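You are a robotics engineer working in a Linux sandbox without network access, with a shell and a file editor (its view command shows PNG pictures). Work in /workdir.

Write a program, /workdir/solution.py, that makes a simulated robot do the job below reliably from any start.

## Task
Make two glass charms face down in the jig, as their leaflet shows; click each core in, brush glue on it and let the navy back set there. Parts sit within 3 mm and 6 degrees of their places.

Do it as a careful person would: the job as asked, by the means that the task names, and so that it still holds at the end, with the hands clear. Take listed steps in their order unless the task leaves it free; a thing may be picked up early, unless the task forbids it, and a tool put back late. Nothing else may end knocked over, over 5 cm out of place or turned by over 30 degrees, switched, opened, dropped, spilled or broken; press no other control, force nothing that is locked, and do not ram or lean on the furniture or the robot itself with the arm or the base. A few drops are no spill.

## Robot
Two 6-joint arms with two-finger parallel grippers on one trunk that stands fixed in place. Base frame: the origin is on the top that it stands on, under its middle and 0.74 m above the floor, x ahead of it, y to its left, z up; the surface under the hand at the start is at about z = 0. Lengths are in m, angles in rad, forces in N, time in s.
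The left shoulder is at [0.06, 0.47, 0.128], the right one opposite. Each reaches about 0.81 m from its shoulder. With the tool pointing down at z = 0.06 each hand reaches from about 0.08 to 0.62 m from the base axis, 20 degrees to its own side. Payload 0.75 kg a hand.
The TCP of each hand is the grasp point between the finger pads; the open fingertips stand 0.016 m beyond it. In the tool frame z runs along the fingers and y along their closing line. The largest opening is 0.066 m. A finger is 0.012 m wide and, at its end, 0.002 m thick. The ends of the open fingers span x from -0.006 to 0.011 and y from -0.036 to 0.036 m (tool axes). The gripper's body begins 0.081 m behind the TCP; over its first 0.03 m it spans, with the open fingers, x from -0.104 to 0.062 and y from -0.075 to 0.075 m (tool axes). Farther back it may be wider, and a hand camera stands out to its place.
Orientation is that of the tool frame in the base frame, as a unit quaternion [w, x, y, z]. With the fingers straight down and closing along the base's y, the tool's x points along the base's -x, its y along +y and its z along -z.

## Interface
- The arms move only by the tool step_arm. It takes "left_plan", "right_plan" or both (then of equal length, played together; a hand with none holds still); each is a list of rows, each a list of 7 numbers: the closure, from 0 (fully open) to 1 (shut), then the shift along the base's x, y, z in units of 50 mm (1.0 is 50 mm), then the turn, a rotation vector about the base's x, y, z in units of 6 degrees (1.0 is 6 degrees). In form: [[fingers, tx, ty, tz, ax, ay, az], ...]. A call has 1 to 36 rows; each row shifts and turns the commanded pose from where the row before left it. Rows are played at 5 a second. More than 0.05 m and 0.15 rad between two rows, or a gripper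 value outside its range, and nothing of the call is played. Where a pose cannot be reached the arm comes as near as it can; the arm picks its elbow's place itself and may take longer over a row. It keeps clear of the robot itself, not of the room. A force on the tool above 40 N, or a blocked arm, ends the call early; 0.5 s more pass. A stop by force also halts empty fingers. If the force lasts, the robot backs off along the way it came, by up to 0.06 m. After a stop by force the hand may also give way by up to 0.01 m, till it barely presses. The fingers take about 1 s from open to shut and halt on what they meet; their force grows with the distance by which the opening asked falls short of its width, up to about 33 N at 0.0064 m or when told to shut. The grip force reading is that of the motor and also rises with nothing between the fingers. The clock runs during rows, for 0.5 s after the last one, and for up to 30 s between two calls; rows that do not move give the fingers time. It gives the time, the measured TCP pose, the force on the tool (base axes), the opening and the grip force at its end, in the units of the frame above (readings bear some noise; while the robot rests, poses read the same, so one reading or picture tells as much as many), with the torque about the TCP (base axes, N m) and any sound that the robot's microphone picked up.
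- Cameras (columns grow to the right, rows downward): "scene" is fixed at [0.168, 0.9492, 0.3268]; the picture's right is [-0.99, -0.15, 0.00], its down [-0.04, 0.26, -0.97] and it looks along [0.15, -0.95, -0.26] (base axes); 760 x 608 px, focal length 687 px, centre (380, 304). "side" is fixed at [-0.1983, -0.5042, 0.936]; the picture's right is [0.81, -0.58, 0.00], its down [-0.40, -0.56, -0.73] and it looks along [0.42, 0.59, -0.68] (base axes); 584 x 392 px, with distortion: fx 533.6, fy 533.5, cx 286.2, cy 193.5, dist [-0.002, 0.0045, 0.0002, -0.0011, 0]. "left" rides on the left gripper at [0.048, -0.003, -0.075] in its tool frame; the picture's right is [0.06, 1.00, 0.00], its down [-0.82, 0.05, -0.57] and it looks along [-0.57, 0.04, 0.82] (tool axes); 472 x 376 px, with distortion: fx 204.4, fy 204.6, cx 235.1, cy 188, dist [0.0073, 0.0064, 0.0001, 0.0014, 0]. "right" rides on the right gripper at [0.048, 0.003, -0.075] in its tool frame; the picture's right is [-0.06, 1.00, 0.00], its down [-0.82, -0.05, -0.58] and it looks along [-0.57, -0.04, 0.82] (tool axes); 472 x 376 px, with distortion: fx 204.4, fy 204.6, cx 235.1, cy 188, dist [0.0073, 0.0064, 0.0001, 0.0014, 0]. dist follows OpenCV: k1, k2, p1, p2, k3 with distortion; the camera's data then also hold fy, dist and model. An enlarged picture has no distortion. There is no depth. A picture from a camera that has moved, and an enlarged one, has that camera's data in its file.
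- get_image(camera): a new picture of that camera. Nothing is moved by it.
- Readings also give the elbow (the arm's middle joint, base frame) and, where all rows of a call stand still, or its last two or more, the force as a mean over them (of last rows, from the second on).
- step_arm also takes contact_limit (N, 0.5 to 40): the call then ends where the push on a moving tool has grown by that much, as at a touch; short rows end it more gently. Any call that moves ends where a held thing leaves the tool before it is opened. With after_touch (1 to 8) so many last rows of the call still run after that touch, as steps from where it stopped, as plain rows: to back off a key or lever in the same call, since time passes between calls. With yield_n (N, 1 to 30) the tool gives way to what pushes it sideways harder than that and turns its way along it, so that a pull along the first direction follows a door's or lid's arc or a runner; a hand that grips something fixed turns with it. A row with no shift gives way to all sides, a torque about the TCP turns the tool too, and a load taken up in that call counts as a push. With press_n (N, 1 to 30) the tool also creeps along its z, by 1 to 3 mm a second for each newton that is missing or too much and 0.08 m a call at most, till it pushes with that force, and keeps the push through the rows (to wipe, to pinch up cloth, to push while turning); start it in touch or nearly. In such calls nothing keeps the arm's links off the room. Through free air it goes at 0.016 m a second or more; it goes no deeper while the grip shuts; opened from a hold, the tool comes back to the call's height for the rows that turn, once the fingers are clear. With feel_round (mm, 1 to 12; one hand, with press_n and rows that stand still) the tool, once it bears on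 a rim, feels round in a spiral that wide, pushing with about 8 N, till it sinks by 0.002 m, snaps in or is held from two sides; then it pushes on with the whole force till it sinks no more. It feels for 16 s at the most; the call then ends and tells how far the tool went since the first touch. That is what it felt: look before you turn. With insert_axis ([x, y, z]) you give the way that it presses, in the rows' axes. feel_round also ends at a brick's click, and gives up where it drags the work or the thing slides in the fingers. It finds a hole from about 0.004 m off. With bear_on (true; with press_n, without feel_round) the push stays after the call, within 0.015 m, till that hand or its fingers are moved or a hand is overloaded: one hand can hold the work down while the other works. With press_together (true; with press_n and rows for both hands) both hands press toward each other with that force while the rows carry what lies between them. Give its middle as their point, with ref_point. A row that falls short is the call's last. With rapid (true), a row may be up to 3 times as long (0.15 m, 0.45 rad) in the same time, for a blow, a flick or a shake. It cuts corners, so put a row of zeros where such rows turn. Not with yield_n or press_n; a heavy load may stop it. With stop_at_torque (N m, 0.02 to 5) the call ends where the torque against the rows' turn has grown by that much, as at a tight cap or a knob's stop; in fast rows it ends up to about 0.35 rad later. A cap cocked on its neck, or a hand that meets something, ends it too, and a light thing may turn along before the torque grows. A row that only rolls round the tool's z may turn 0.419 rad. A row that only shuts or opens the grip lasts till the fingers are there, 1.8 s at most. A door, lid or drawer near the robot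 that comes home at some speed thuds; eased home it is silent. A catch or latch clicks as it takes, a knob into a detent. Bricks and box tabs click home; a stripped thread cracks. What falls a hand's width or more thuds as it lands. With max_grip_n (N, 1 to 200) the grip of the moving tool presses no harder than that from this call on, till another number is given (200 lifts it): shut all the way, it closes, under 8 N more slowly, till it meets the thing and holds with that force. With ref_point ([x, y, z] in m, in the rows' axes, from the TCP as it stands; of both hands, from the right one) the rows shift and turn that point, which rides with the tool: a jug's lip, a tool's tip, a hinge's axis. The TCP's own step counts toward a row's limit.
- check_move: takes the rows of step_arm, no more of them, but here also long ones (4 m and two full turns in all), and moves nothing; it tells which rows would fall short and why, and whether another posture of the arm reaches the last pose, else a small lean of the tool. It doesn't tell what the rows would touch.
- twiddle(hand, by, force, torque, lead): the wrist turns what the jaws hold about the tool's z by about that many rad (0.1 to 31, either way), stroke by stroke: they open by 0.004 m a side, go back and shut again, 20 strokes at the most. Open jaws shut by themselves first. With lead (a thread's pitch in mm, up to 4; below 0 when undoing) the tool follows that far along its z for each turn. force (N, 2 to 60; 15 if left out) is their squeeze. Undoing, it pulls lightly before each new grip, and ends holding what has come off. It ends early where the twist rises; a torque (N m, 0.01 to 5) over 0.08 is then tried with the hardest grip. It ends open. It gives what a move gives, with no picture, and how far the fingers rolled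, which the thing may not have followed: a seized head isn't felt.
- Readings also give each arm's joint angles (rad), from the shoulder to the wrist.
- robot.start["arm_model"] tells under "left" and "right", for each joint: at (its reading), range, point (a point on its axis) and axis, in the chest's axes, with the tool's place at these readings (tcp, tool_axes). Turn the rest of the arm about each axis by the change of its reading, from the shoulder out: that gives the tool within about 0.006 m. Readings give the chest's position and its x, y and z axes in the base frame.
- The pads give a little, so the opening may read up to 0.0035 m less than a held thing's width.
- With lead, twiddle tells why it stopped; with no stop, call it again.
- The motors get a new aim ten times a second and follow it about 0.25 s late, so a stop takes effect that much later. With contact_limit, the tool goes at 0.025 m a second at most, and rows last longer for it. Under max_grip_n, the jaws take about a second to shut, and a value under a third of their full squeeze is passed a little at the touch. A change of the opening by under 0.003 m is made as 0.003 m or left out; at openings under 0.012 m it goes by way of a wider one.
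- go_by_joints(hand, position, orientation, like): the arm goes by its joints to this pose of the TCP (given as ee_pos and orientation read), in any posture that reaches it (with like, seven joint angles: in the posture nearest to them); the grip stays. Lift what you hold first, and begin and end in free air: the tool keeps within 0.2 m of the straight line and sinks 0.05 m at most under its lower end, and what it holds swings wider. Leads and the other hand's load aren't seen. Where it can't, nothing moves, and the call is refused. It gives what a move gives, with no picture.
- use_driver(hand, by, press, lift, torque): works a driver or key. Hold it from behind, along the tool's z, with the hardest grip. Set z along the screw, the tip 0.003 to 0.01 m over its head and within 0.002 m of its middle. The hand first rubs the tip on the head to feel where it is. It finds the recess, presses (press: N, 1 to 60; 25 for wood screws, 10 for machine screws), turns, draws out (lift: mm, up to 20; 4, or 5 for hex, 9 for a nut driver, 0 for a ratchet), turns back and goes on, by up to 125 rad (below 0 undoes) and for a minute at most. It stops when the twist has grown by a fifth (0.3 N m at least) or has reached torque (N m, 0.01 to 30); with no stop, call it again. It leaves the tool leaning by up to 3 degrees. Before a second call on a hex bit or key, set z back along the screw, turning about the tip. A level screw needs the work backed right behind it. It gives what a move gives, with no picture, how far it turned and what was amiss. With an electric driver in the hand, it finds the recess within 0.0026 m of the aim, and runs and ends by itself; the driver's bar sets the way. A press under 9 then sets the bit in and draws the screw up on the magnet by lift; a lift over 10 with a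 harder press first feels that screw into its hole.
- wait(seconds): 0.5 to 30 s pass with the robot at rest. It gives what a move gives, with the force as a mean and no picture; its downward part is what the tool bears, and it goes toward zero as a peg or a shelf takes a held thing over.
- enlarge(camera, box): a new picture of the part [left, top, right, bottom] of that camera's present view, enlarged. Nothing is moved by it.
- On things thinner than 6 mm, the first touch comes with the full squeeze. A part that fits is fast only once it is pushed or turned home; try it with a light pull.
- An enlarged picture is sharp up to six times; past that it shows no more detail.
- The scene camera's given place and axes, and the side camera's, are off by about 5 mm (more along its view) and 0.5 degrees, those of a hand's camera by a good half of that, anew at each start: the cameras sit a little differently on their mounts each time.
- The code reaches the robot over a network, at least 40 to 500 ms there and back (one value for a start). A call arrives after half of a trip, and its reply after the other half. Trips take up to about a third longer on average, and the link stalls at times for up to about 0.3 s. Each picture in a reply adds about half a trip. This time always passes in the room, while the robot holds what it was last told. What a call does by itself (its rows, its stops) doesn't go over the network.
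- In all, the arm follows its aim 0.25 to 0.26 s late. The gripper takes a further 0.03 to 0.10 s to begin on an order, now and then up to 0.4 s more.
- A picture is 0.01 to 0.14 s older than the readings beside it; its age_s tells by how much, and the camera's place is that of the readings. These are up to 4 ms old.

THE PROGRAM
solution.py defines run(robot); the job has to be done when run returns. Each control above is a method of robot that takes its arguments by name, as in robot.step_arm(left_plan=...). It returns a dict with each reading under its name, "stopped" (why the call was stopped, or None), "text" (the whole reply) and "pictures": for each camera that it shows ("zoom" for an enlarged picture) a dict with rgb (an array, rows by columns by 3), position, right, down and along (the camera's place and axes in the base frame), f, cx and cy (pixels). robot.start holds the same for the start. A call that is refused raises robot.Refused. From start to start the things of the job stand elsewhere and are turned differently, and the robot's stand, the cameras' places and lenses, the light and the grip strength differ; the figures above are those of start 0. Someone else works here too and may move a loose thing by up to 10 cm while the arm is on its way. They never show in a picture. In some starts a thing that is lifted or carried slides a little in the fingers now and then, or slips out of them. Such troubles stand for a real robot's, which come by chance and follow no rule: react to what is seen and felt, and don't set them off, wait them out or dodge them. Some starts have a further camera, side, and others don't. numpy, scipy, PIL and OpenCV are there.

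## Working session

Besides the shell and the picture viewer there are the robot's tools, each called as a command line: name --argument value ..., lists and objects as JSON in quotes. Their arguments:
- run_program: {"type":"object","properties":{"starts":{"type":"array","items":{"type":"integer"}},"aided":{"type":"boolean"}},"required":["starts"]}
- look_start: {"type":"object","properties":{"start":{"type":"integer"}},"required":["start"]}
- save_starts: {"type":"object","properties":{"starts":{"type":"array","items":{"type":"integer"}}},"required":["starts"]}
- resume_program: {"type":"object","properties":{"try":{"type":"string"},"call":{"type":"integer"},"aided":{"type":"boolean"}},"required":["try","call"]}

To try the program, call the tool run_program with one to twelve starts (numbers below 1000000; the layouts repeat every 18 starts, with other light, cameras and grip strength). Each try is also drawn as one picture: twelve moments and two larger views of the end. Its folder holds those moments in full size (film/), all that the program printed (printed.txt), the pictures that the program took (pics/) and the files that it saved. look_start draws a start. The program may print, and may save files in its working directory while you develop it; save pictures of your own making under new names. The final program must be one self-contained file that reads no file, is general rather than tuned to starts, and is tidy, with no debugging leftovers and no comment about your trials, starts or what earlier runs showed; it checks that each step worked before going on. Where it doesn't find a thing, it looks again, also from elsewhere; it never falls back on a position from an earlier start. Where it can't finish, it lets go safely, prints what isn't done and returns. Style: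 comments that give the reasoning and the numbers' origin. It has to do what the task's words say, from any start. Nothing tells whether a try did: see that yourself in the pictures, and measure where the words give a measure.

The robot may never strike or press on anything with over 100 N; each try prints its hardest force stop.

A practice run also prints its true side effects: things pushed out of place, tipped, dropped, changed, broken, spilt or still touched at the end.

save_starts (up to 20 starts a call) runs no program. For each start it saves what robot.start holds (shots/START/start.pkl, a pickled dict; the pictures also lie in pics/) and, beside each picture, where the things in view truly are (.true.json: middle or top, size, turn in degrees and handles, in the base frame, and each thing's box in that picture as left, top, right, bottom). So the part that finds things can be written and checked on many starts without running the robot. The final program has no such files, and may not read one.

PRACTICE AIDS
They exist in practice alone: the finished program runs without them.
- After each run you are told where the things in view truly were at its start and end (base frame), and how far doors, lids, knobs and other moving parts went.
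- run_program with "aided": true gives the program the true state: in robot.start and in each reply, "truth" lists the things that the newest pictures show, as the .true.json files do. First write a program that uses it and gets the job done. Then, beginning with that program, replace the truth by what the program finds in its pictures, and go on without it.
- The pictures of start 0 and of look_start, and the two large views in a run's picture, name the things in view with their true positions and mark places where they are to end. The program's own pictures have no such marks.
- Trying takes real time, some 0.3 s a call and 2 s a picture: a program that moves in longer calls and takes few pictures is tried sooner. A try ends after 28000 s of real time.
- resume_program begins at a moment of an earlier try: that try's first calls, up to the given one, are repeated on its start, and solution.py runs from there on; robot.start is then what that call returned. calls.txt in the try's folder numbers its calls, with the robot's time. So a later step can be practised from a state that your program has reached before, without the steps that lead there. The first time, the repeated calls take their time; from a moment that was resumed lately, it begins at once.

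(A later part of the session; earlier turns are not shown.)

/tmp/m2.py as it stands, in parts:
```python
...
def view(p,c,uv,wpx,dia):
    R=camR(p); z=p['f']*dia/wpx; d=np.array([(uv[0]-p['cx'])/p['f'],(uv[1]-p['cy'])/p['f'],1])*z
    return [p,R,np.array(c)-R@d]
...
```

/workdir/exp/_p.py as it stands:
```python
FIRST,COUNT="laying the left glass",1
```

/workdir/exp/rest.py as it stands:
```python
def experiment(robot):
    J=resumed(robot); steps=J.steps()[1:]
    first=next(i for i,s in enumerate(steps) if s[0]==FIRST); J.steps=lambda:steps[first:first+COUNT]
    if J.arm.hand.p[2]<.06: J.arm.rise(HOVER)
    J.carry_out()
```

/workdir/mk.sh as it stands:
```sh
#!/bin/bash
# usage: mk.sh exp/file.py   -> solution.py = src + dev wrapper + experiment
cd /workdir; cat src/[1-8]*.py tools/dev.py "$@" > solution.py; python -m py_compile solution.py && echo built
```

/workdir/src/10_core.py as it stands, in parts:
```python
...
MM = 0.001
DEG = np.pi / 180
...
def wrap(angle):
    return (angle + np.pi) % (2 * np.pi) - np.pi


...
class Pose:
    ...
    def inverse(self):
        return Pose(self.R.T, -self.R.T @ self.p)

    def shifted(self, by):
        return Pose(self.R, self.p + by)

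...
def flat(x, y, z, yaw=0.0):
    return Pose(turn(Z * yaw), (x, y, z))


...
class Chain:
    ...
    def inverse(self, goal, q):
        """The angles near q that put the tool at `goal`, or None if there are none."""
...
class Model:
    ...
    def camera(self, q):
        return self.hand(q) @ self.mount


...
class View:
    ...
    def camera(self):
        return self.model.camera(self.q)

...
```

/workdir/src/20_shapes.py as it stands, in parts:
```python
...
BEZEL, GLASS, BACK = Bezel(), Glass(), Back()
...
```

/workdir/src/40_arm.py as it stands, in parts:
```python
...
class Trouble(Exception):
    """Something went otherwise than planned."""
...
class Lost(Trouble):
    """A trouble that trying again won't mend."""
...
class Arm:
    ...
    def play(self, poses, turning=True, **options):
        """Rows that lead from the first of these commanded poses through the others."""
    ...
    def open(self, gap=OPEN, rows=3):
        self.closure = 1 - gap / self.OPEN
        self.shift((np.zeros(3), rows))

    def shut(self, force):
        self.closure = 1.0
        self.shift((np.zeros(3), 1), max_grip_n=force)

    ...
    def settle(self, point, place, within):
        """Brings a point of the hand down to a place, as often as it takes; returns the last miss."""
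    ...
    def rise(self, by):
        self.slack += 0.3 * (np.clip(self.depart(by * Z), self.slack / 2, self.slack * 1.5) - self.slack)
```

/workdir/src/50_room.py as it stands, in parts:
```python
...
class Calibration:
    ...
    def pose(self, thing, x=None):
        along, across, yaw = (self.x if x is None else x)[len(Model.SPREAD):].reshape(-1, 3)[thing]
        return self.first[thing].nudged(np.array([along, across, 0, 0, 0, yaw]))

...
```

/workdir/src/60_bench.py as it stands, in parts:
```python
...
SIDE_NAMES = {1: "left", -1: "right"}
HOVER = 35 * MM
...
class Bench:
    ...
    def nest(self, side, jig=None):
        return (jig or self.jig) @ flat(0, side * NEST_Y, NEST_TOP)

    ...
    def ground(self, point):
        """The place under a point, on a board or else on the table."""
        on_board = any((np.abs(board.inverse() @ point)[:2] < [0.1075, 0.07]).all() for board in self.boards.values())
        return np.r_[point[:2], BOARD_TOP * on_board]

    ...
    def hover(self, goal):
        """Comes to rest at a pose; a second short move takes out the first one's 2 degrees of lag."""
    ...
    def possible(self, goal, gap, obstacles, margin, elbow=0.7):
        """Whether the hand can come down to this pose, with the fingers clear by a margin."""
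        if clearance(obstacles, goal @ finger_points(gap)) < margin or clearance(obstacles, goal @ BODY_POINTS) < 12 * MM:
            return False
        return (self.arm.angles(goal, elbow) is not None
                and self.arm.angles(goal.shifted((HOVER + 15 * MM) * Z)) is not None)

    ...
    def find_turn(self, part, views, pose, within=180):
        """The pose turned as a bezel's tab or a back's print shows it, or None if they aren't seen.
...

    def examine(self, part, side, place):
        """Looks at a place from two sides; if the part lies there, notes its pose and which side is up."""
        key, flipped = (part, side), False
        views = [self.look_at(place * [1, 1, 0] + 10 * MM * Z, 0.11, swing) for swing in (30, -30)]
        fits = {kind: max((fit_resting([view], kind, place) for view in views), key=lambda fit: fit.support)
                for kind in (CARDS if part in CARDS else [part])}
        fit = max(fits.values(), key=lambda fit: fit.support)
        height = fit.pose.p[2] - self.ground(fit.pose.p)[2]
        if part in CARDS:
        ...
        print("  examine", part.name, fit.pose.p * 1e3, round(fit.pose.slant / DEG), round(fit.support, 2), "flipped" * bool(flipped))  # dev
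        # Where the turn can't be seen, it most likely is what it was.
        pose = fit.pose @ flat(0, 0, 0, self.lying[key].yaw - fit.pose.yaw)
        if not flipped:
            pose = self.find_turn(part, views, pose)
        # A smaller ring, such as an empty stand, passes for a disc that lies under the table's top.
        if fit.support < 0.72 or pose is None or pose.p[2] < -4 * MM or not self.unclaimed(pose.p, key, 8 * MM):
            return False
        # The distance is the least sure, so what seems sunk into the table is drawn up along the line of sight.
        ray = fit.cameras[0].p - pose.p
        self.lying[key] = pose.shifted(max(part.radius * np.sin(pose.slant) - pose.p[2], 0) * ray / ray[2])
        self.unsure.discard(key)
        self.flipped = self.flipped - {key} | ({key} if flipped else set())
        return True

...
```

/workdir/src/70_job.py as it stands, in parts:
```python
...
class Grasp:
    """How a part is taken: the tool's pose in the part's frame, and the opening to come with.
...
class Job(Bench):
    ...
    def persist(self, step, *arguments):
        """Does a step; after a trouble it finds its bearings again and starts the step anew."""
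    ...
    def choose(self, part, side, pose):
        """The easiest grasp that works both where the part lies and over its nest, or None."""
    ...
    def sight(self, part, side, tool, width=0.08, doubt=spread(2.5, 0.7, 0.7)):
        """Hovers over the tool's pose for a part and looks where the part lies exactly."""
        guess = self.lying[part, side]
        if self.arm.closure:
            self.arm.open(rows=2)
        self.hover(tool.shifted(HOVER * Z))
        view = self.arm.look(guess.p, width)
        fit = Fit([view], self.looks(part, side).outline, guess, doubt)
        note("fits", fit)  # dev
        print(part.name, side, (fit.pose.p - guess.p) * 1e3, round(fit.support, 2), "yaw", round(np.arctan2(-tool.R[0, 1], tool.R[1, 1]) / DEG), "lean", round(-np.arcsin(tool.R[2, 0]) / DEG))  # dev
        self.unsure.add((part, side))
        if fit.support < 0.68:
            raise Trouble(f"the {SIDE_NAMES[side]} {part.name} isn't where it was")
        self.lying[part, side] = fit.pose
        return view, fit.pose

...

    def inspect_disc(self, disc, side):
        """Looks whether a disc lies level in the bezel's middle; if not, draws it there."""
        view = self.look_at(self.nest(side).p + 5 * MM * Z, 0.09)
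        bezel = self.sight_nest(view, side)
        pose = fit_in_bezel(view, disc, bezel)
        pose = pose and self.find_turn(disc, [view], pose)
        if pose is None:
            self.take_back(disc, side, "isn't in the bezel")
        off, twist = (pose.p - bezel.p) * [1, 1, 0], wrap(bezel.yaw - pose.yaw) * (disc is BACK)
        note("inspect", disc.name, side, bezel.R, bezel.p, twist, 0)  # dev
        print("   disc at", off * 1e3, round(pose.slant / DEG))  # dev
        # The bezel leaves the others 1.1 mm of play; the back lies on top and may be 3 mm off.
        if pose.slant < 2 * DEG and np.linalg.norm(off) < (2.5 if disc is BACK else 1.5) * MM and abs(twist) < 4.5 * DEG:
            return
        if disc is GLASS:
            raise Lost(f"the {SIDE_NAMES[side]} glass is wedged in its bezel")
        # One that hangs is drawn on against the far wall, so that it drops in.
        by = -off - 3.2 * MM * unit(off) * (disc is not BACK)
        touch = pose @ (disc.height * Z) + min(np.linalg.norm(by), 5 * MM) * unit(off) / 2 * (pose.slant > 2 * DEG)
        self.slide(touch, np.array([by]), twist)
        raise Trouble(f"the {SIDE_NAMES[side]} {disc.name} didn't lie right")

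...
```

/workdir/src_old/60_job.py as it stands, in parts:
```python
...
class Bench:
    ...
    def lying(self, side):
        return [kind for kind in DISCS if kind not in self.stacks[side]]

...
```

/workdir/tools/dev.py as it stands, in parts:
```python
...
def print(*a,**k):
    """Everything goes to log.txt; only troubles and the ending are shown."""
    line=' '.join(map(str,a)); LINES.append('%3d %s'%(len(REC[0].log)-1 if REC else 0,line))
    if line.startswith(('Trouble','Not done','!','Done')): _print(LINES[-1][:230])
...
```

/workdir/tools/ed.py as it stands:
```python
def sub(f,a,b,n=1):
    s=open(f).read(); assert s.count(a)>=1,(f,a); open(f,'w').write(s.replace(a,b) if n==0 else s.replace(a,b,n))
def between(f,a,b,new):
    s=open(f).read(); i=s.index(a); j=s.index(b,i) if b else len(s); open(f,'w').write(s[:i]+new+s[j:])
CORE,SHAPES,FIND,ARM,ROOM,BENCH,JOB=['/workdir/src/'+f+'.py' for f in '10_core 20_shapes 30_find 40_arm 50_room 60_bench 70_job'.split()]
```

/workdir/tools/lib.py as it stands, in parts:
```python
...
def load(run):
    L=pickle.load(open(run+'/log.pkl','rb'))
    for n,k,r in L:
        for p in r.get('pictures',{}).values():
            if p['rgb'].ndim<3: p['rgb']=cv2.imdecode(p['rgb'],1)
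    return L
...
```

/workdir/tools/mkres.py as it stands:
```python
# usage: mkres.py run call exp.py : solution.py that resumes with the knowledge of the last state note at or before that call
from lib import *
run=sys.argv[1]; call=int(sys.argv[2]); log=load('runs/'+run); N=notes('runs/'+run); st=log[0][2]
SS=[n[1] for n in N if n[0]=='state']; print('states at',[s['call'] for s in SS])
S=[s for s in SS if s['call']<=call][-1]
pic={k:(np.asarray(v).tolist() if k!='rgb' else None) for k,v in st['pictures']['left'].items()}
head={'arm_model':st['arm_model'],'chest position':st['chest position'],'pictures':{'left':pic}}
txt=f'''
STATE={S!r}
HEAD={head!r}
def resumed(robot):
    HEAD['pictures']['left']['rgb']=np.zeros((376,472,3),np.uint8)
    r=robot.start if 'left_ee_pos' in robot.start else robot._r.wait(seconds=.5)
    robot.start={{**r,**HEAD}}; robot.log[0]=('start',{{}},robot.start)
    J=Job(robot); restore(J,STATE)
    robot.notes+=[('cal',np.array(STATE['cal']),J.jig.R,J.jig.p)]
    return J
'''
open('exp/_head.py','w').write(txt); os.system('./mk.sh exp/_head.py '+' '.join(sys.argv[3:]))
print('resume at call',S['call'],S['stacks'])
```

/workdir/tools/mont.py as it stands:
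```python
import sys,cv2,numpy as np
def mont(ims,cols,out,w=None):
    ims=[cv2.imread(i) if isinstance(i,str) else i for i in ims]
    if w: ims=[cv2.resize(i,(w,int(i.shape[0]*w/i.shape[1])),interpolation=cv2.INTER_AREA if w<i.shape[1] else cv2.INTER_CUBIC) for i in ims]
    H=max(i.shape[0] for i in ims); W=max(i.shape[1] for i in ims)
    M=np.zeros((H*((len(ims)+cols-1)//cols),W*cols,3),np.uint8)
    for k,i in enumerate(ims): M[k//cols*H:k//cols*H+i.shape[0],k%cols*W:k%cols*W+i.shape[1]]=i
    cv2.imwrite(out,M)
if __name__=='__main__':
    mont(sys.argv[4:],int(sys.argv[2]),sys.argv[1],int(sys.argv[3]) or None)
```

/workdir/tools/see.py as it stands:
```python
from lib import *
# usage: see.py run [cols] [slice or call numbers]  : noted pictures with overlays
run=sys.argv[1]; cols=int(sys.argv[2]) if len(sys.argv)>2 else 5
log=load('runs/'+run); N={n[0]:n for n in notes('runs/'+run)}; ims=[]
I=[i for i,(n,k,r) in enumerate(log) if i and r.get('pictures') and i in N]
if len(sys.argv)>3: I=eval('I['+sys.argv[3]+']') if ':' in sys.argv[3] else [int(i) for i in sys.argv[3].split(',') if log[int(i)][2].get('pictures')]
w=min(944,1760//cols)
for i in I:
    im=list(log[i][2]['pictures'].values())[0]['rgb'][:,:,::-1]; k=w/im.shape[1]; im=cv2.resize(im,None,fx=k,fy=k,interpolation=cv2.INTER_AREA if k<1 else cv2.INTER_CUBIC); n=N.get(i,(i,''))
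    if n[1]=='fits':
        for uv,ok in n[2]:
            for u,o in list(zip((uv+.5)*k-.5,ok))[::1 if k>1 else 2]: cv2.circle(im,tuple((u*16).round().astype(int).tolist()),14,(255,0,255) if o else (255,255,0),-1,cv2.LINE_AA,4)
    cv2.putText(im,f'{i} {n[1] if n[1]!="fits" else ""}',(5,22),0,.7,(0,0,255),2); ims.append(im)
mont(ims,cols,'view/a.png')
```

resume_program --try "055_start27" --call 106 --aided true

```text
start 27: the program ran to its end; ended at 597 s after 161 calls; force stops 0; side effects: none; picture: runs/057_start27/film.png
truly, at the start (base frame, m): brass bezel middle [0.415, 0.097, 0.004], turned 91.0 degrees; glass cabochon middle [0.17, 0.351, 0.018], turned -77.0 degrees; picture disc middle [0.264, 0.3, 0.019], turned -77.0 degrees; navy card back middle [0.334, 0.316, 0.019], turned -77.0 degrees; brass bezel middle [0.2, 0.191, 0.004], turned 62.0 degrees; glass cabochon middle [0.235, -0.08, 0.018], turned -83.0 degrees; picture disc middle [0.306, -0.001, 0.019], turned -83.0 degrees; navy card back middle [0.378, 0.008, 0.019], turned -83.0 degrees; inked core middle [0.248, 0.369, 0.02], turned -77.0 degrees; inked core middle [0.315, -0.071, 0.02], turned -83.0 degrees; album page middle [0.375, -0.463, 0.017], turned -90.0 degrees; album page middle [0.375, -0.551, 0.017], turned -90.0 degrees; album front cover middle [0.375, -0.375, 0.018], turned -90.0 degrees; album leaflet middle [0.559, -0.375, 0.133], turned -90.0 degrees; page board middle [0.375, -0.375, 0.008], turned -90.0 degrees; nut board middle [0.245, -0.525, 0.004], turned -90.0 degrees
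truly, at the end (base frame, m): brass bezel middle [0.294, 0.121, 0.024], turned -89.0 degrees; glass cabochon middle [0.285, 0.2, 0.02], turned 137.0 degrees; picture disc middle [0.264, 0.3, 0.019], turned -77.0 degrees; navy card back middle [0.334, 0.316, 0.019], turned -77.0 degrees; brass bezel middle [0.295, 0.2, 0.024], turned -92.0 degrees; glass cabochon middle [0.235, -0.08, 0.018], turned -83.0 degrees; picture disc middle [0.306, -0.001, 0.019], turned -83.0 degrees; navy card back middle [0.378, 0.008, 0.019], turned -83.0 degrees; inked core middle [0.248, 0.369, 0.02], turned -77.0 degrees; inked core middle [0.315, -0.071, 0.02], turned -83.0 degrees; left layer board middle [0.251, 0.333, 0.009], turned -77.0 degrees; album page middle [0.375, -0.463, 0.017], turned -90.0 degrees; sample charm middle [0.32, 0.385, 0.014], turned -77.0 degrees; album page middle [0.375, -0.551, 0.017], turned -90.0 degrees; album front cover middle [0.375, -0.375, 0.018], turned -90.0 degrees; album leaflet middle [0.559, -0.375, 0.133], turned -90.0 degrees
 38 Trouble: the held thing has left the fingers.
 56 Trouble: the held thing has left the fingers.
161 Done: both charms are made.
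```

```bash
cd /workdir; cat runs/057_start27/log.txt | cut -c1-160; python tools/see.py 057_start27 5
```

```text
  4   examine glass [315.39 177.47  11.18] 26 0.31 
 16 board 1 [-0.57  0.61  0.  ] 0
 16 board -1 [-0.26  0.11  0.  ] 0
 18   ring [292.52 111.31   3.  ] 0.69
 22   examine glass [291.43 118.41   5.27] 3 0.88 
 22   ring [396.82 115.51   3.  ] 0.53
 26   examine glass [397.79 115.09   1.06] 1 0.94 flipped
 28   table edge [-100.  233.    0.] 0 0.89
 32 glass 1 [-0.4   0.47  0.14] 0.88 yaw -49 lean 0
 36    pick [ 0.01 -0.07 -0.14]
 38 Trouble: the held thing has left the fingers.
 45   examine glass [396.03 115.11   0.98] 0 0.93 flipped
 47   table edge [-100.  233.    0.] 0 0.88
 51 glass 1 [0.22 0.07 0.03] 0.88 yaw -49 lean 0
 54    pick [ 0.82 -0.06  0.25]
 56 Trouble: the held thing has left the fingers.
 63   examine glass [395.84 114.35   1.02] 1 0.94 flipped
 65   table edge [-100.  233.    0.] 0 0.88
 69 glass 1 [-0.49  0.19 -0.02] 0.88 yaw -14 lean 0
 77    pick [0.8  0.59 0.53]
 92   examine glass [176.18 352.88  18.43] 1 1.0 flipped
 96 glass 1 [0.05 0.17 0.29] 0.89 yaw -45 lean 0
 99    pick [-0.3  -0.17  0.3 ]
131   examine glass [-61.56 234.12   7.28] 1 0.95 
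135 glass 1 [-0.79  0.19 -0.11] 0.86 yaw -14 lean 0
139    pick [ 1.06 -0.15  0.18]
145    held [0.14 0.46 0.01] 0.3 0.73
145    nest [-0.14  0.89  0.19] 0.83 [0.15 0.26] 1.0
148    held [0.33 0.4  0.62] 0.9 0.71
148    nest [-0.27  0.95  0.17] 0.83 [0.13 0.25] 1.0
151    held [0.28 0.28 0.09] 2.6 0.8
151    nest [0.13 0.82 0.61] 0.82 [0.1  0.32] 0.98
156    lay [ 0.14  0.42 -0.53]
161    nest [0.08 0.14 0.04] 0.8 [0.26 0.33] 0.91
161    in bezel 0.94 0.94
161    inspect tab 0 0 TRUE gla(285,200 y137 t0 z23) bra(295,200 y-92 t0 z28)
161    disc at [ 0.   -0.05  0.  ] 0
161 Done: both charms are made.
```

View /workdir/view/a.png

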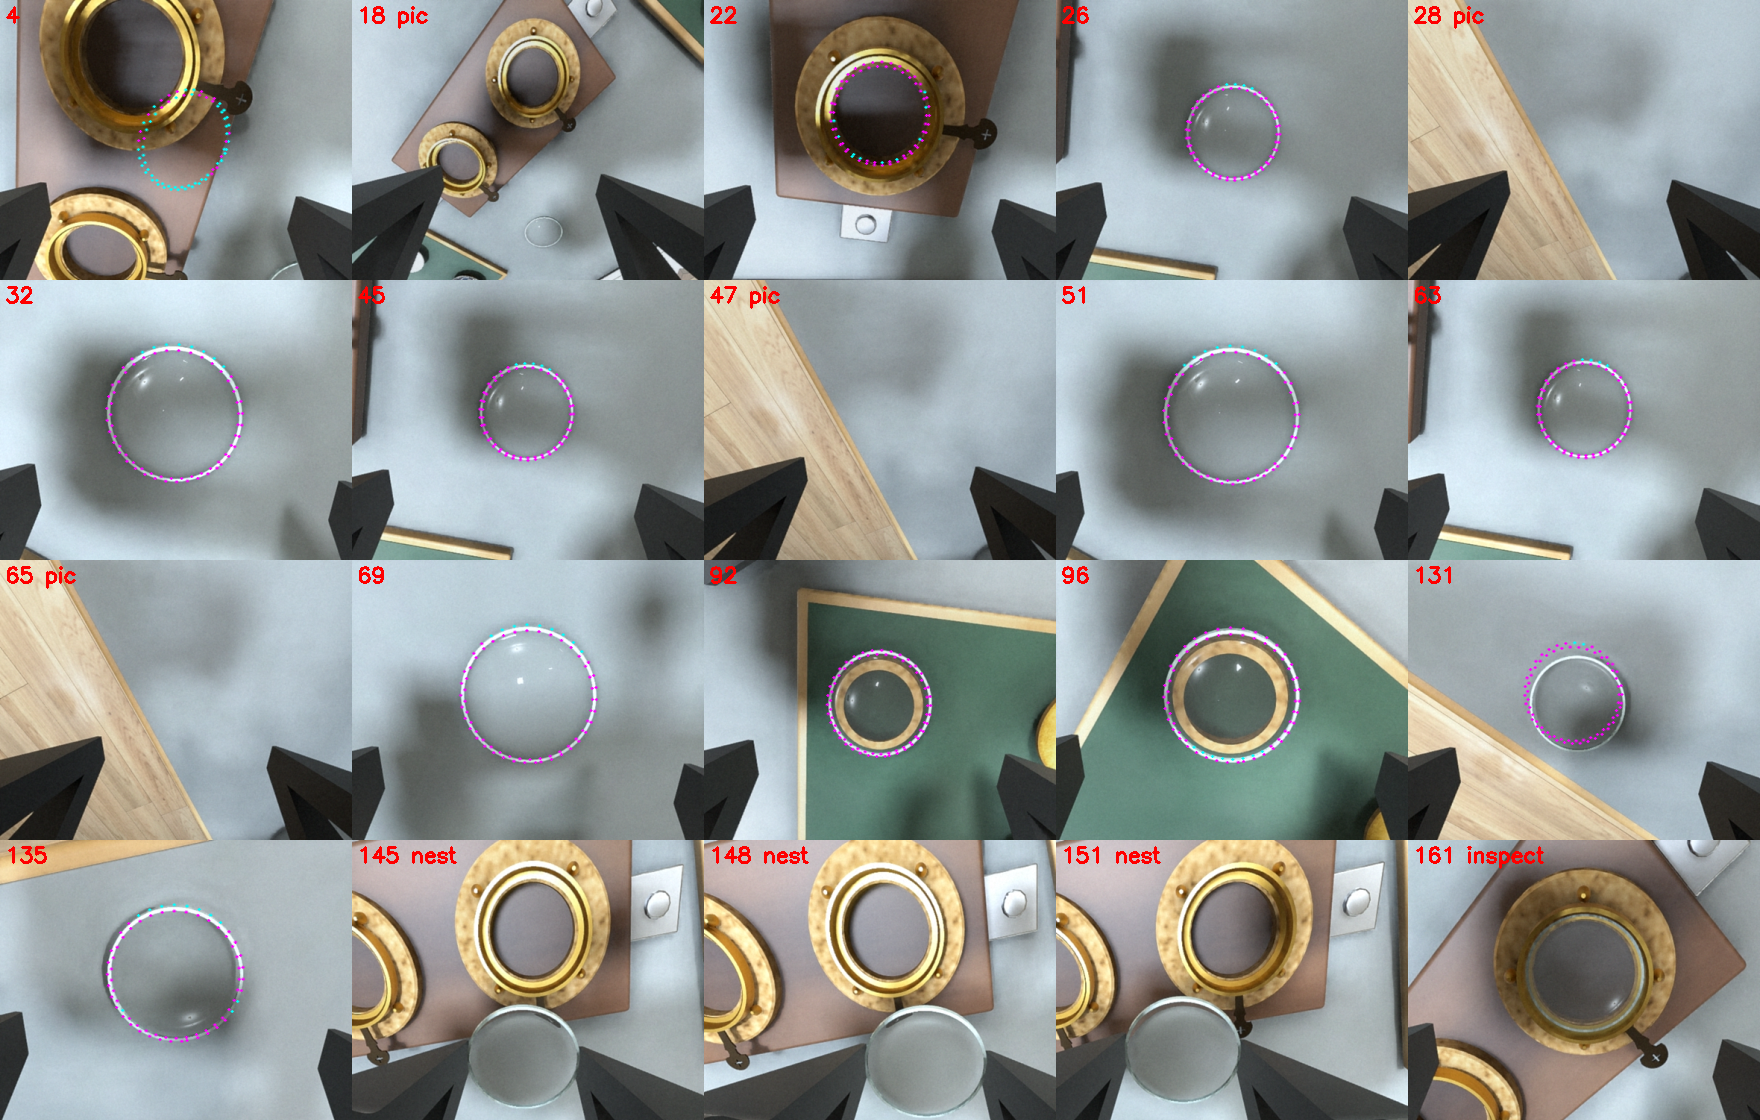

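```bash
cd /workdir && cat > tools/e.py <<'E'
from ed import *
sub(BENCH,'''        # The distance is the least sure, so what seems sunk into the table is drawn up along the line of sight.
        ray = fit.cameras[0].p - pose.p
        self.lying[key] = pose.shifted(max(part.radius * np.sin(pose.slant) - pose.p[2], 0) * ray / ray[2])
''','''        self.lying[key] = self.rested(part, pose, fit.views[0])
''')
sub(BENCH,'''    def examine(''','''    def rested(self, part, pose, view):
        """A picture tells the distance least well, so a rim that seems just over or in its top is put on that."""
        gap, ray = pose.p[2] - part.radius * np.sin(pose.slant) - self.ground(pose.p)[2], view.camera.p - pose.p
        return pose.shifted(-gap * ray / ray[2]) if -4.5 * MM < gap < 2.5 * MM else pose

    def examine(''')
sub(JOB,'''        self.lying[part, side] = fit.pose
        return view, fit.pose''','''        self.lying[part, side] = self.rested(part, fit.pose, view)
        return view, self.lying[part, side]''')
E
python tools/e.py; echo 'FIRST,COUNT="laying the left picture",1' > exp/_p.py; python tools/mkres.py 055_start18 168 exp/_p.py exp/rest.py
```

```text
built
states at [38, 38, 67, 95, 119, 149, 163, 168, 265]
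resume at call 168 {1: 2, -1: 2}
```

resume_program --try "055_start18" --call 168 --aided true

```text
start 18: the program ran to its end; ended at 711 s after 117 calls; force stops 0; side effects: none; picture: runs/058_start18/film.png
truly, at the start (base frame, m): brass bezel middle [0.447, 0.153, 0.004], turned 99.0 degrees; glass cabochon middle [0.224, 0.382, 0.018], turned -82.0 degrees; picture disc middle [0.313, 0.324, 0.019], turned -82.0 degrees; navy card back middle [0.384, 0.333, 0.019], turned -82.0 degrees; brass bezel middle [0.192, 0.097, 0.004], turned 159.0 degrees; glass cabochon middle [0.33, -0.083, 0.018], turned -93.0 degrees; picture disc middle [0.413, -0.017, 0.019], turned -93.0 degrees; navy card back middle [0.485, -0.02, 0.019], turned -93.0 degrees; inked core middle [0.303, 0.393, 0.02], turned -82.0 degrees; inked core middle [0.41, -0.087, 0.02], turned -93.0 degrees; album page middle [0.425, -0.463, 0.017], turned -90.0 degrees; album page middle [0.425, -0.551, 0.017], turned -90.0 degrees; album front cover middle [0.425, -0.375, 0.018], turned -90.0 degrees; page board middle [0.425, -0.375, 0.008], turned -90.0 degrees; nut board middle [0.295, -0.525, 0.004], turned -90.0 degrees; album back cover middle [0.285, -0.375, 0.012], turned -90.0 degrees
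truly, at the end (base frame, m): brass bezel middle [0.344, 0.2, 0.024], turned -90.0 degrees; glass cabochon middle [0.335, 0.2, 0.02], turned -90.0 degrees; picture disc middle [0.335, 0.2, 0.024], turned -53.0 degrees; navy card back middle [0.384, 0.333, 0.019], turned -82.0 degrees; brass bezel middle [0.345, 0.12, 0.024], turned -91.0 degrees; glass cabochon middle [0.335, 0.12, 0.02], turned -90.0 degrees; picture disc middle [0.413, -0.017, 0.019], turned -93.0 degrees; navy card back middle [0.485, -0.02, 0.019], turned -93.0 degrees; inked core middle [0.303, 0.393, 0.02], turned -82.0 degrees; inked core middle [0.41, -0.087, 0.02], turned -93.0 degrees; left layer board middle [0.303, 0.358, 0.009], turned -82.0 degrees; album page middle [0.425, -0.463, 0.017], turned -90.0 degrees; album page middle [0.425, -0.551, 0.017], turned -90.0 degrees; album front cover middle [0.425, -0.375, 0.018], turned -90.0 degrees; sample charm middle [0.377, 0.403, 0.014], turned -82.0 degrees; page board middle [0.425, -0.375, 0.008], turned -90.0 degrees
117 Done: both charms are made.
```

```bash
cd /workdir && cat runs/058_start18/log.txt | cut -c1-160; python tools/see.py 058_start18 5
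```

```text
  4   examine picture [343.24 203.16  23.84] 1 0.97 
 16 board 1 [0.12 0.14 0.  ] 0
 16 board -1 [0.2  0.06 0.  ] 0
 18   ring [397.13 161.95   3.  ] 0.8
 22   examine picture [396.12 164.15   5.8 ] 22 1.0 flipped
 24   table edge [-49. 236.   0.] -1 0.82
 28 picture 1 [-0.06  0.12 -0.18] 1.0 yaw 1 lean -22
 34    pick [-0.12  0.36 -0.25]
 49   examine picture [319.94 326.06  17.3 ] 1 1.0 flipped
 52 picture 1 [ 0.02 -0.1   1.21] 1.0 yaw -75 lean 0
 55    pick [-0.05  0.05 -0.07]
 94   examine picture [317.63 326.51  19.94] 1 1.0 
 97 picture 1 [ 0.43  0.06 -0.42] 1.0 yaw -72 lean 0
102    pick [-0.41  0.12 -0.5 ]
108    held [-0.05 -0.25  0.21] -0.5 0.87
108    nest [0.22 0.17 0.51] 0.77 [-0.09 -0.12] 0.96
112    lay [ 0.27 -0.03  0.31]
117    nest [0.22 0.43 0.12] 0.92 [-0.01 -0.25] 0.83
117    in bezel 0.94 0.94
117    inspect tab 0 0 TRUE bra(344,200 y-90 t0 z28) gla(335,200 y-90 t0 z23) pic(335,200 y-53 t0 z24)
117    disc at [-0.    0.06  0.  ] 0
117 Done: both charms are made.
```

View /workdir/view/a.png

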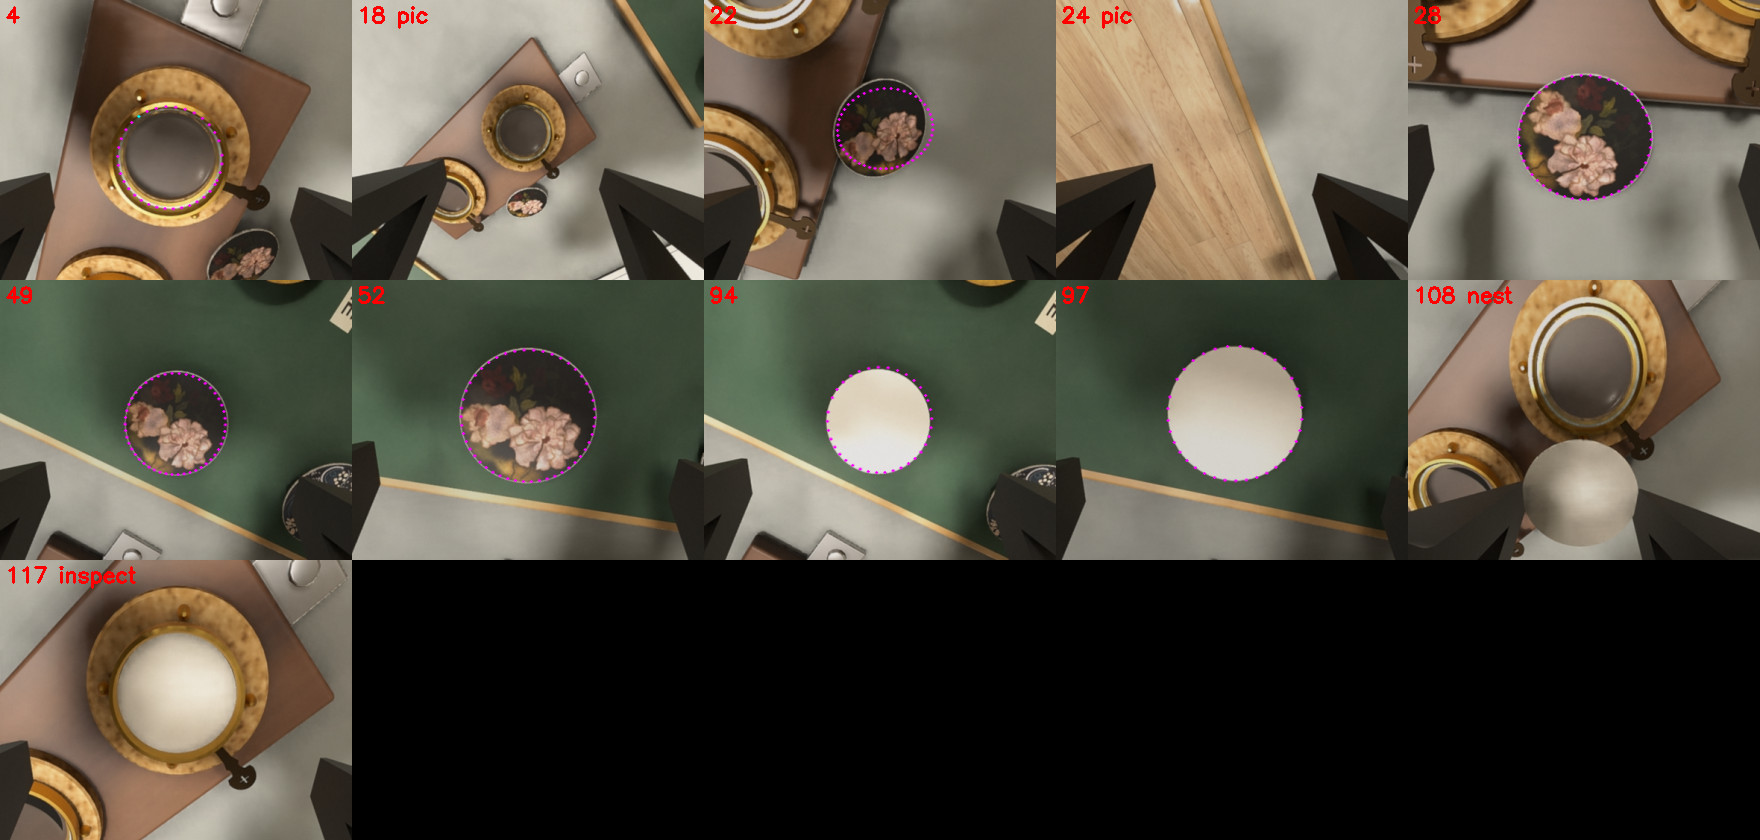

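```bash
cd /workdir && cat > tools/e.py <<'E'
from ed import *
sub(JOB,'''    def inspect_disc(self''','''    def straighten(self, side, pose):
        """Turns a bezel between its pins, with all that lies in it."""
        arm, grasp = self.arm, self.choose(BEZEL, side, pose)
        if grasp is None:
            raise Lost(f"the {SIDE_NAMES[side]} bezel can't be turned")
        self.hover((pose @ grasp.tool).shifted(HOVER * Z))
        arm.open(grasp.gap, 1)
        arm.settle(grasp.point, pose @ grasp.tool @ grasp.point, np.array([1, 1, 0.6]) * MM)
        arm.shut(BEZEL.force)
        twist = wrap(self.jig.yaw - pose.yaw)
        arm.play([pose @ flat(0, 0, 0, angle) @ pose.inverse() @ arm.hand for angle in np.linspace(0, twist, 6)])
        arm.open(grasp.gap, 1)
        arm.rise(HOVER)

    def inspect_disc(self''')
sub(JOB,'''and abs(twist) < 4.5 * DEG:
            return
''','''and abs(twist) < 4.5 * DEG:
            # What falls on a bezel or is slid over it can turn it.
            tab = self.find_turn(BEZEL, [view], bezel, 25)
            print("   tab", tab and round(wrap(tab.yaw - bezel.yaw) / DEG))  # dev
            if tab is None or abs(wrap(tab.yaw - bezel.yaw)) < 4.5 * DEG:
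                return
            self.straighten(side, tab)
            raise Trouble(f"the {SIDE_NAMES[side]} bezel lay askew")
''')
E
python tools/e.py; cat > exp/skew.py <<'E'
def experiment(robot):
    J=resumed(robot)
    for side,by in ((1,8),(-1,-7)):
        J.straighten(side,J.nest(side)@flat(0,0,0,by*DEG))
        J.persist(J.add,CORE,side)
E
python tools/mkres.py 055_start20 280 exp/skew.py; grep -n click runs/055_start20/log.txt
```

```text
built
states at [38, 38, 70, 99, 122, 143, 164, 187, 209, 218, 242, 251, 287, 313, 323, 346, 368, 372]
resume at call 251 {1: 4, -1: 4}
65:217   click 18 [ 0.4  -1.28 -1.31]
75:250   click 18 [-0.7   0.35 -1.53]
```

resume_program --try "055_start20" --call 251 --aided true

```text
start 20: the program ran to its end; ended at 790 s after 79 calls; force stops 0; side effects: none; picture: runs/059_start20/film.png
truly, at the start (base frame, m): brass bezel middle [0.177, 0.315, 0.006], turned 99.0 degrees; glass cabochon middle [0.215, 0.418, 0.018], turned -83.0 degrees; picture disc middle [0.304, 0.359, 0.019], turned -83.0 degrees; navy card back middle [0.375, 0.368, 0.019], turned -83.0 degrees; brass bezel middle [0.2, 0.001, 0.004], turned 162.0 degrees; glass cabochon middle [0.304, -0.028, 0.018], turned -93.0 degrees; picture disc middle [0.387, 0.038, 0.019], turned -93.0 degrees; navy card back middle [0.459, 0.035, 0.019], turned -93.0 degrees; inked core middle [0.295, 0.428, 0.02], turned -83.0 degrees; inked core middle [0.384, -0.032, 0.02], turned -93.0 degrees; album page middle [0.425, -0.501, 0.017], turned -90.0 degrees; album page middle [0.425, -0.413, 0.017], turned -90.0 degrees; nut board middle [0.295, -0.475, 0.004], turned -90.0 degrees; album front cover middle [0.425, -0.325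, 0.018], turned -90.0 degrees; page board middle [0.425, -0.325, 0.008], turned -90.0 degrees; sample charm middle [0.368, 0.438, 0.014], turned -83.0 degrees
truly, at the end (base frame, m): brass bezel middle [0.343, 0.25, 0.024], turned -90.0 degrees; glass cabochon middle [0.334, 0.25, 0.02], turned -88.0 degrees; picture disc middle [0.334, 0.25, 0.024], turned -89.0 degrees; navy card back middle [0.375, 0.368, 0.019], turned -83.0 degrees; brass bezel middle [0.343, 0.17, 0.024], turned -90.0 degrees; glass cabochon middle [0.334, 0.17, 0.02], turned -92.0 degrees; picture disc middle [0.334, 0.17, 0.024], turned -90.0 degrees; navy card back middle [0.459, 0.035, 0.019], turned -93.0 degrees; inked core middle [0.334, 0.25, 0.026], turned -89.0 degrees; inked core middle [0.334, 0.17, 0.026], turned -91.0 degrees; album page middle [0.425, -0.501, 0.017], turned -90.0 degrees; right layer board middle [0.38, 0.003, 0.022], turned -93.0 degrees; album page middle [0.425, -0.413, 0.017], turned -90.0 degrees; nut board middle [0.295, -0.475, 0.004], turned -90.0 degrees; brush glue middle [0.449, -0.035, 0.068], turned -93.0 degrees; album front cover middle [0.425, -0.325, 0.018], turned -90.0 degrees
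 22 Trouble: the held thing has left the fingers.
 34 Trouble: the held thing has left the fingers.
 50 Trouble: the left bezel lay askew.
 76 Trouble: the right bezel lay askew.
```

```bash
cd /workdir && cat runs/059_start20/log.txt | cut -c1-190
```

```text
 13    nest [0.17 0.38 0.45] 0.91 [-0.71 -0.55] 0.97
 13    in bezel 0.96 0.96
 13    inspect tab 0 0 TRUE bra(343,248 y-100 t0 z28) gla(334,249 y-98 t0 z23) pic(334,250 y-99 t0 z24) ink(334,249 y-99 t0 z28)
 13    disc at [-0.27  0.18  0.  ] 0
 13    tab -9
 22 Trouble: the held thing has left the fingers.
 27    nest [-0.06  0.23  0.22] 0.96 [-0.17  0.41] 0.92
 27    in bezel 0.94 0.94
 27    inspect tab 0 0 TRUE bra(344,249 y-99 t0 z28) gla(335,250 y-98 t0 z23) pic(334,250 y-98 t0 z24) ink(335,250 y-98 t0 z28)
 27    disc at [-0.28  0.16  0.  ] 0
 27    tab -9
 34 Trouble: the held thing has left the fingers.
 39    nest [0.22 0.05 0.52] 0.94 [-0.96 -0.3 ] 0.97
 39    in bezel 1.0 1.0
 39    inspect tab 0 0 TRUE bra(343,248 y-98 t0 z28) gla(334,250 y-96 t0 z23) pic(334,250 y-97 t0 z24) ink(334,250 y-97 t0 z28)
 39    disc at [-0.26  0.16  0.  ] 0
 39    tab -8
 50 Trouble: the left bezel lay askew.
 53    nest [-0.05  0.42  0.53] 0.93 [-0.86 -0.03] 0.96
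 53    in bezel 0.96 0.96
 53    inspect tab 0 0 TRUE bra(343,250 y-90 t0 z28) gla(334,250 y-88 t0 z23) pic(334,250 y-89 t0 z24) ink(334,250 y-89 t0 z28)
 53    disc at [-0.26  0.17  0.  ] 0
 53    tab 0
 66    nest [-0.16  0.5   0.65] 0.94 [-0.94 -0.39] 0.98
 66    in bezel 1.0 1.0
 66    inspect tab 0 0 TRUE bra(343,171 y-82 t0 z28) gla(334,170 y-84 t0 z23) pic(333,170 y-81 t0 z24) ink(334,170 y-83 t0 z28)
 66    disc at [-0.25  0.2   0.  ] 0
 66    tab 8
 76 Trouble: the right bezel lay askew.
 79    nest [0.14 0.4  0.69] 0.96 [-0.82 -0.22] 0.99
 79    in bezel 0.99 0.99
 79    inspect tab 0 0 TRUE bra(343,170 y-90 t0 z28) gla(334,170 y-92 t0 z23) pic(334,170 y-90 t0 z24) ink(334,170 y-91 t0 z28)
 79    disc at [-0.23  0.19  0.  ] 0
 79    tab 0
```

```bash
cd /workdir && cat > tools/t41.py <<'E'
from lib import *
log=load('runs/059_start20')
for i in (19,20,21,22,23,32,33,34,46,47,48,49):
    n,k,r=log[i]; print(i,n,len(k.get('left_plan',[])),{a:b for a,b in k.items() if a!='left_plan'},r.get('left_finger_gap'),r.get('left_gripper_force'),r.get('left_contact_force'),r.get('stopped'),r.get('heard'), np.array(r.get('left_ee_pos',[0]))*1e3)
E
python tools/t41.py
```

```text
19 step_arm 20 {} 0.0559 0.1 [3.1, -1.0, 4.3] None None [336.2 246.   38.8]
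20 step_arm 20 {} 0.0559 0.1 [2.2, -0.9, 4.9] None None [337.1 245.6  39.7]
21 step_arm 1 {'max_grip_n': 12} 0.0509 9.6 [-1.9, 4.4, 3.2] None None [336.9 246.   38.9]
22 step_arm 5 {} 0.042 9.6 [-0.7, -1.1, 0.7] stopped in row 5 (left hand): the held thing left the tool; the commanded pose is now the measured one None [336.4 246.1  38.7]
23 step_arm 1 {} 0.05 0.0 [0.7, -0.9, 0.4] None None [336.2 246.5  38.7]
32 step_arm 20 {} 0.0559 0.1 [1.4, -0.3, 5.3] None None [337.2 246.3  39.5]
33 step_arm 1 {'max_grip_n': 12} 0.0509 9.9 [-2.5, 3.9, 3.8] None None [337.1 246.   38.2]
34 step_arm 5 {} 0.0446 9.7 [0.9, -2.6, -1.2] stopped in row 5 (left hand): the held thing left the tool; the commanded pose is now the measured one None [334.6 245.3  37.8]
46 step_arm 20 {} 0.0557 0.0 [1.7, 0.1, 5.5] None None [337.2 246.4  39.2]
47 step_arm 1 {'max_grip_n': 12} 0.0424 9.9 [2.1, -0.9, 6.4] None None [337.1 246.7  38.3]
48 step_arm 5 {} 0.0424 9.6 [-2.8, 3.2, 3.2] None None [337.1 247.3  38.2]
49 step_arm 1 {} 0.0562 0.1 [-3.1, 3.3, 1.5] None None [336.7 247.5  37.8]
```

```bash
cd /workdir && cat > tools/e.py <<'E'
from ed import *
between(JOB,"                    for spare in (13 * MM, 7 * MM):","        return None\n\n    def fingertip_pose",'''                    grasp = Grasp(part, yaw - nest.yaw, lean, depth, width + 7 * MM)
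                    pick = pose.shifted(spare_height * Z) @ grasp.tool
                    if (self.possible(pick, grasp.gap, here, 1.5 * MM, elbow)
                            and self.possible(place @ grasp.tool, width + 6 * MM, there, 0.7 * MM, elbow)):
                        # Where there is room, the fingers come with a wider opening.
                        grasp.gap += 6 * MM * self.possible(pick, grasp.gap + 6 * MM, here, 1.5 * MM, elbow)
                        return grasp
''')
E
python tools/e.py; cat exp/all.py; ./mk.sh exp/all.py
```

```text
def experiment(robot):
    J=Job(robot); J.carry_out(); print('! time',round(J.arm.reply['time']))
built
```

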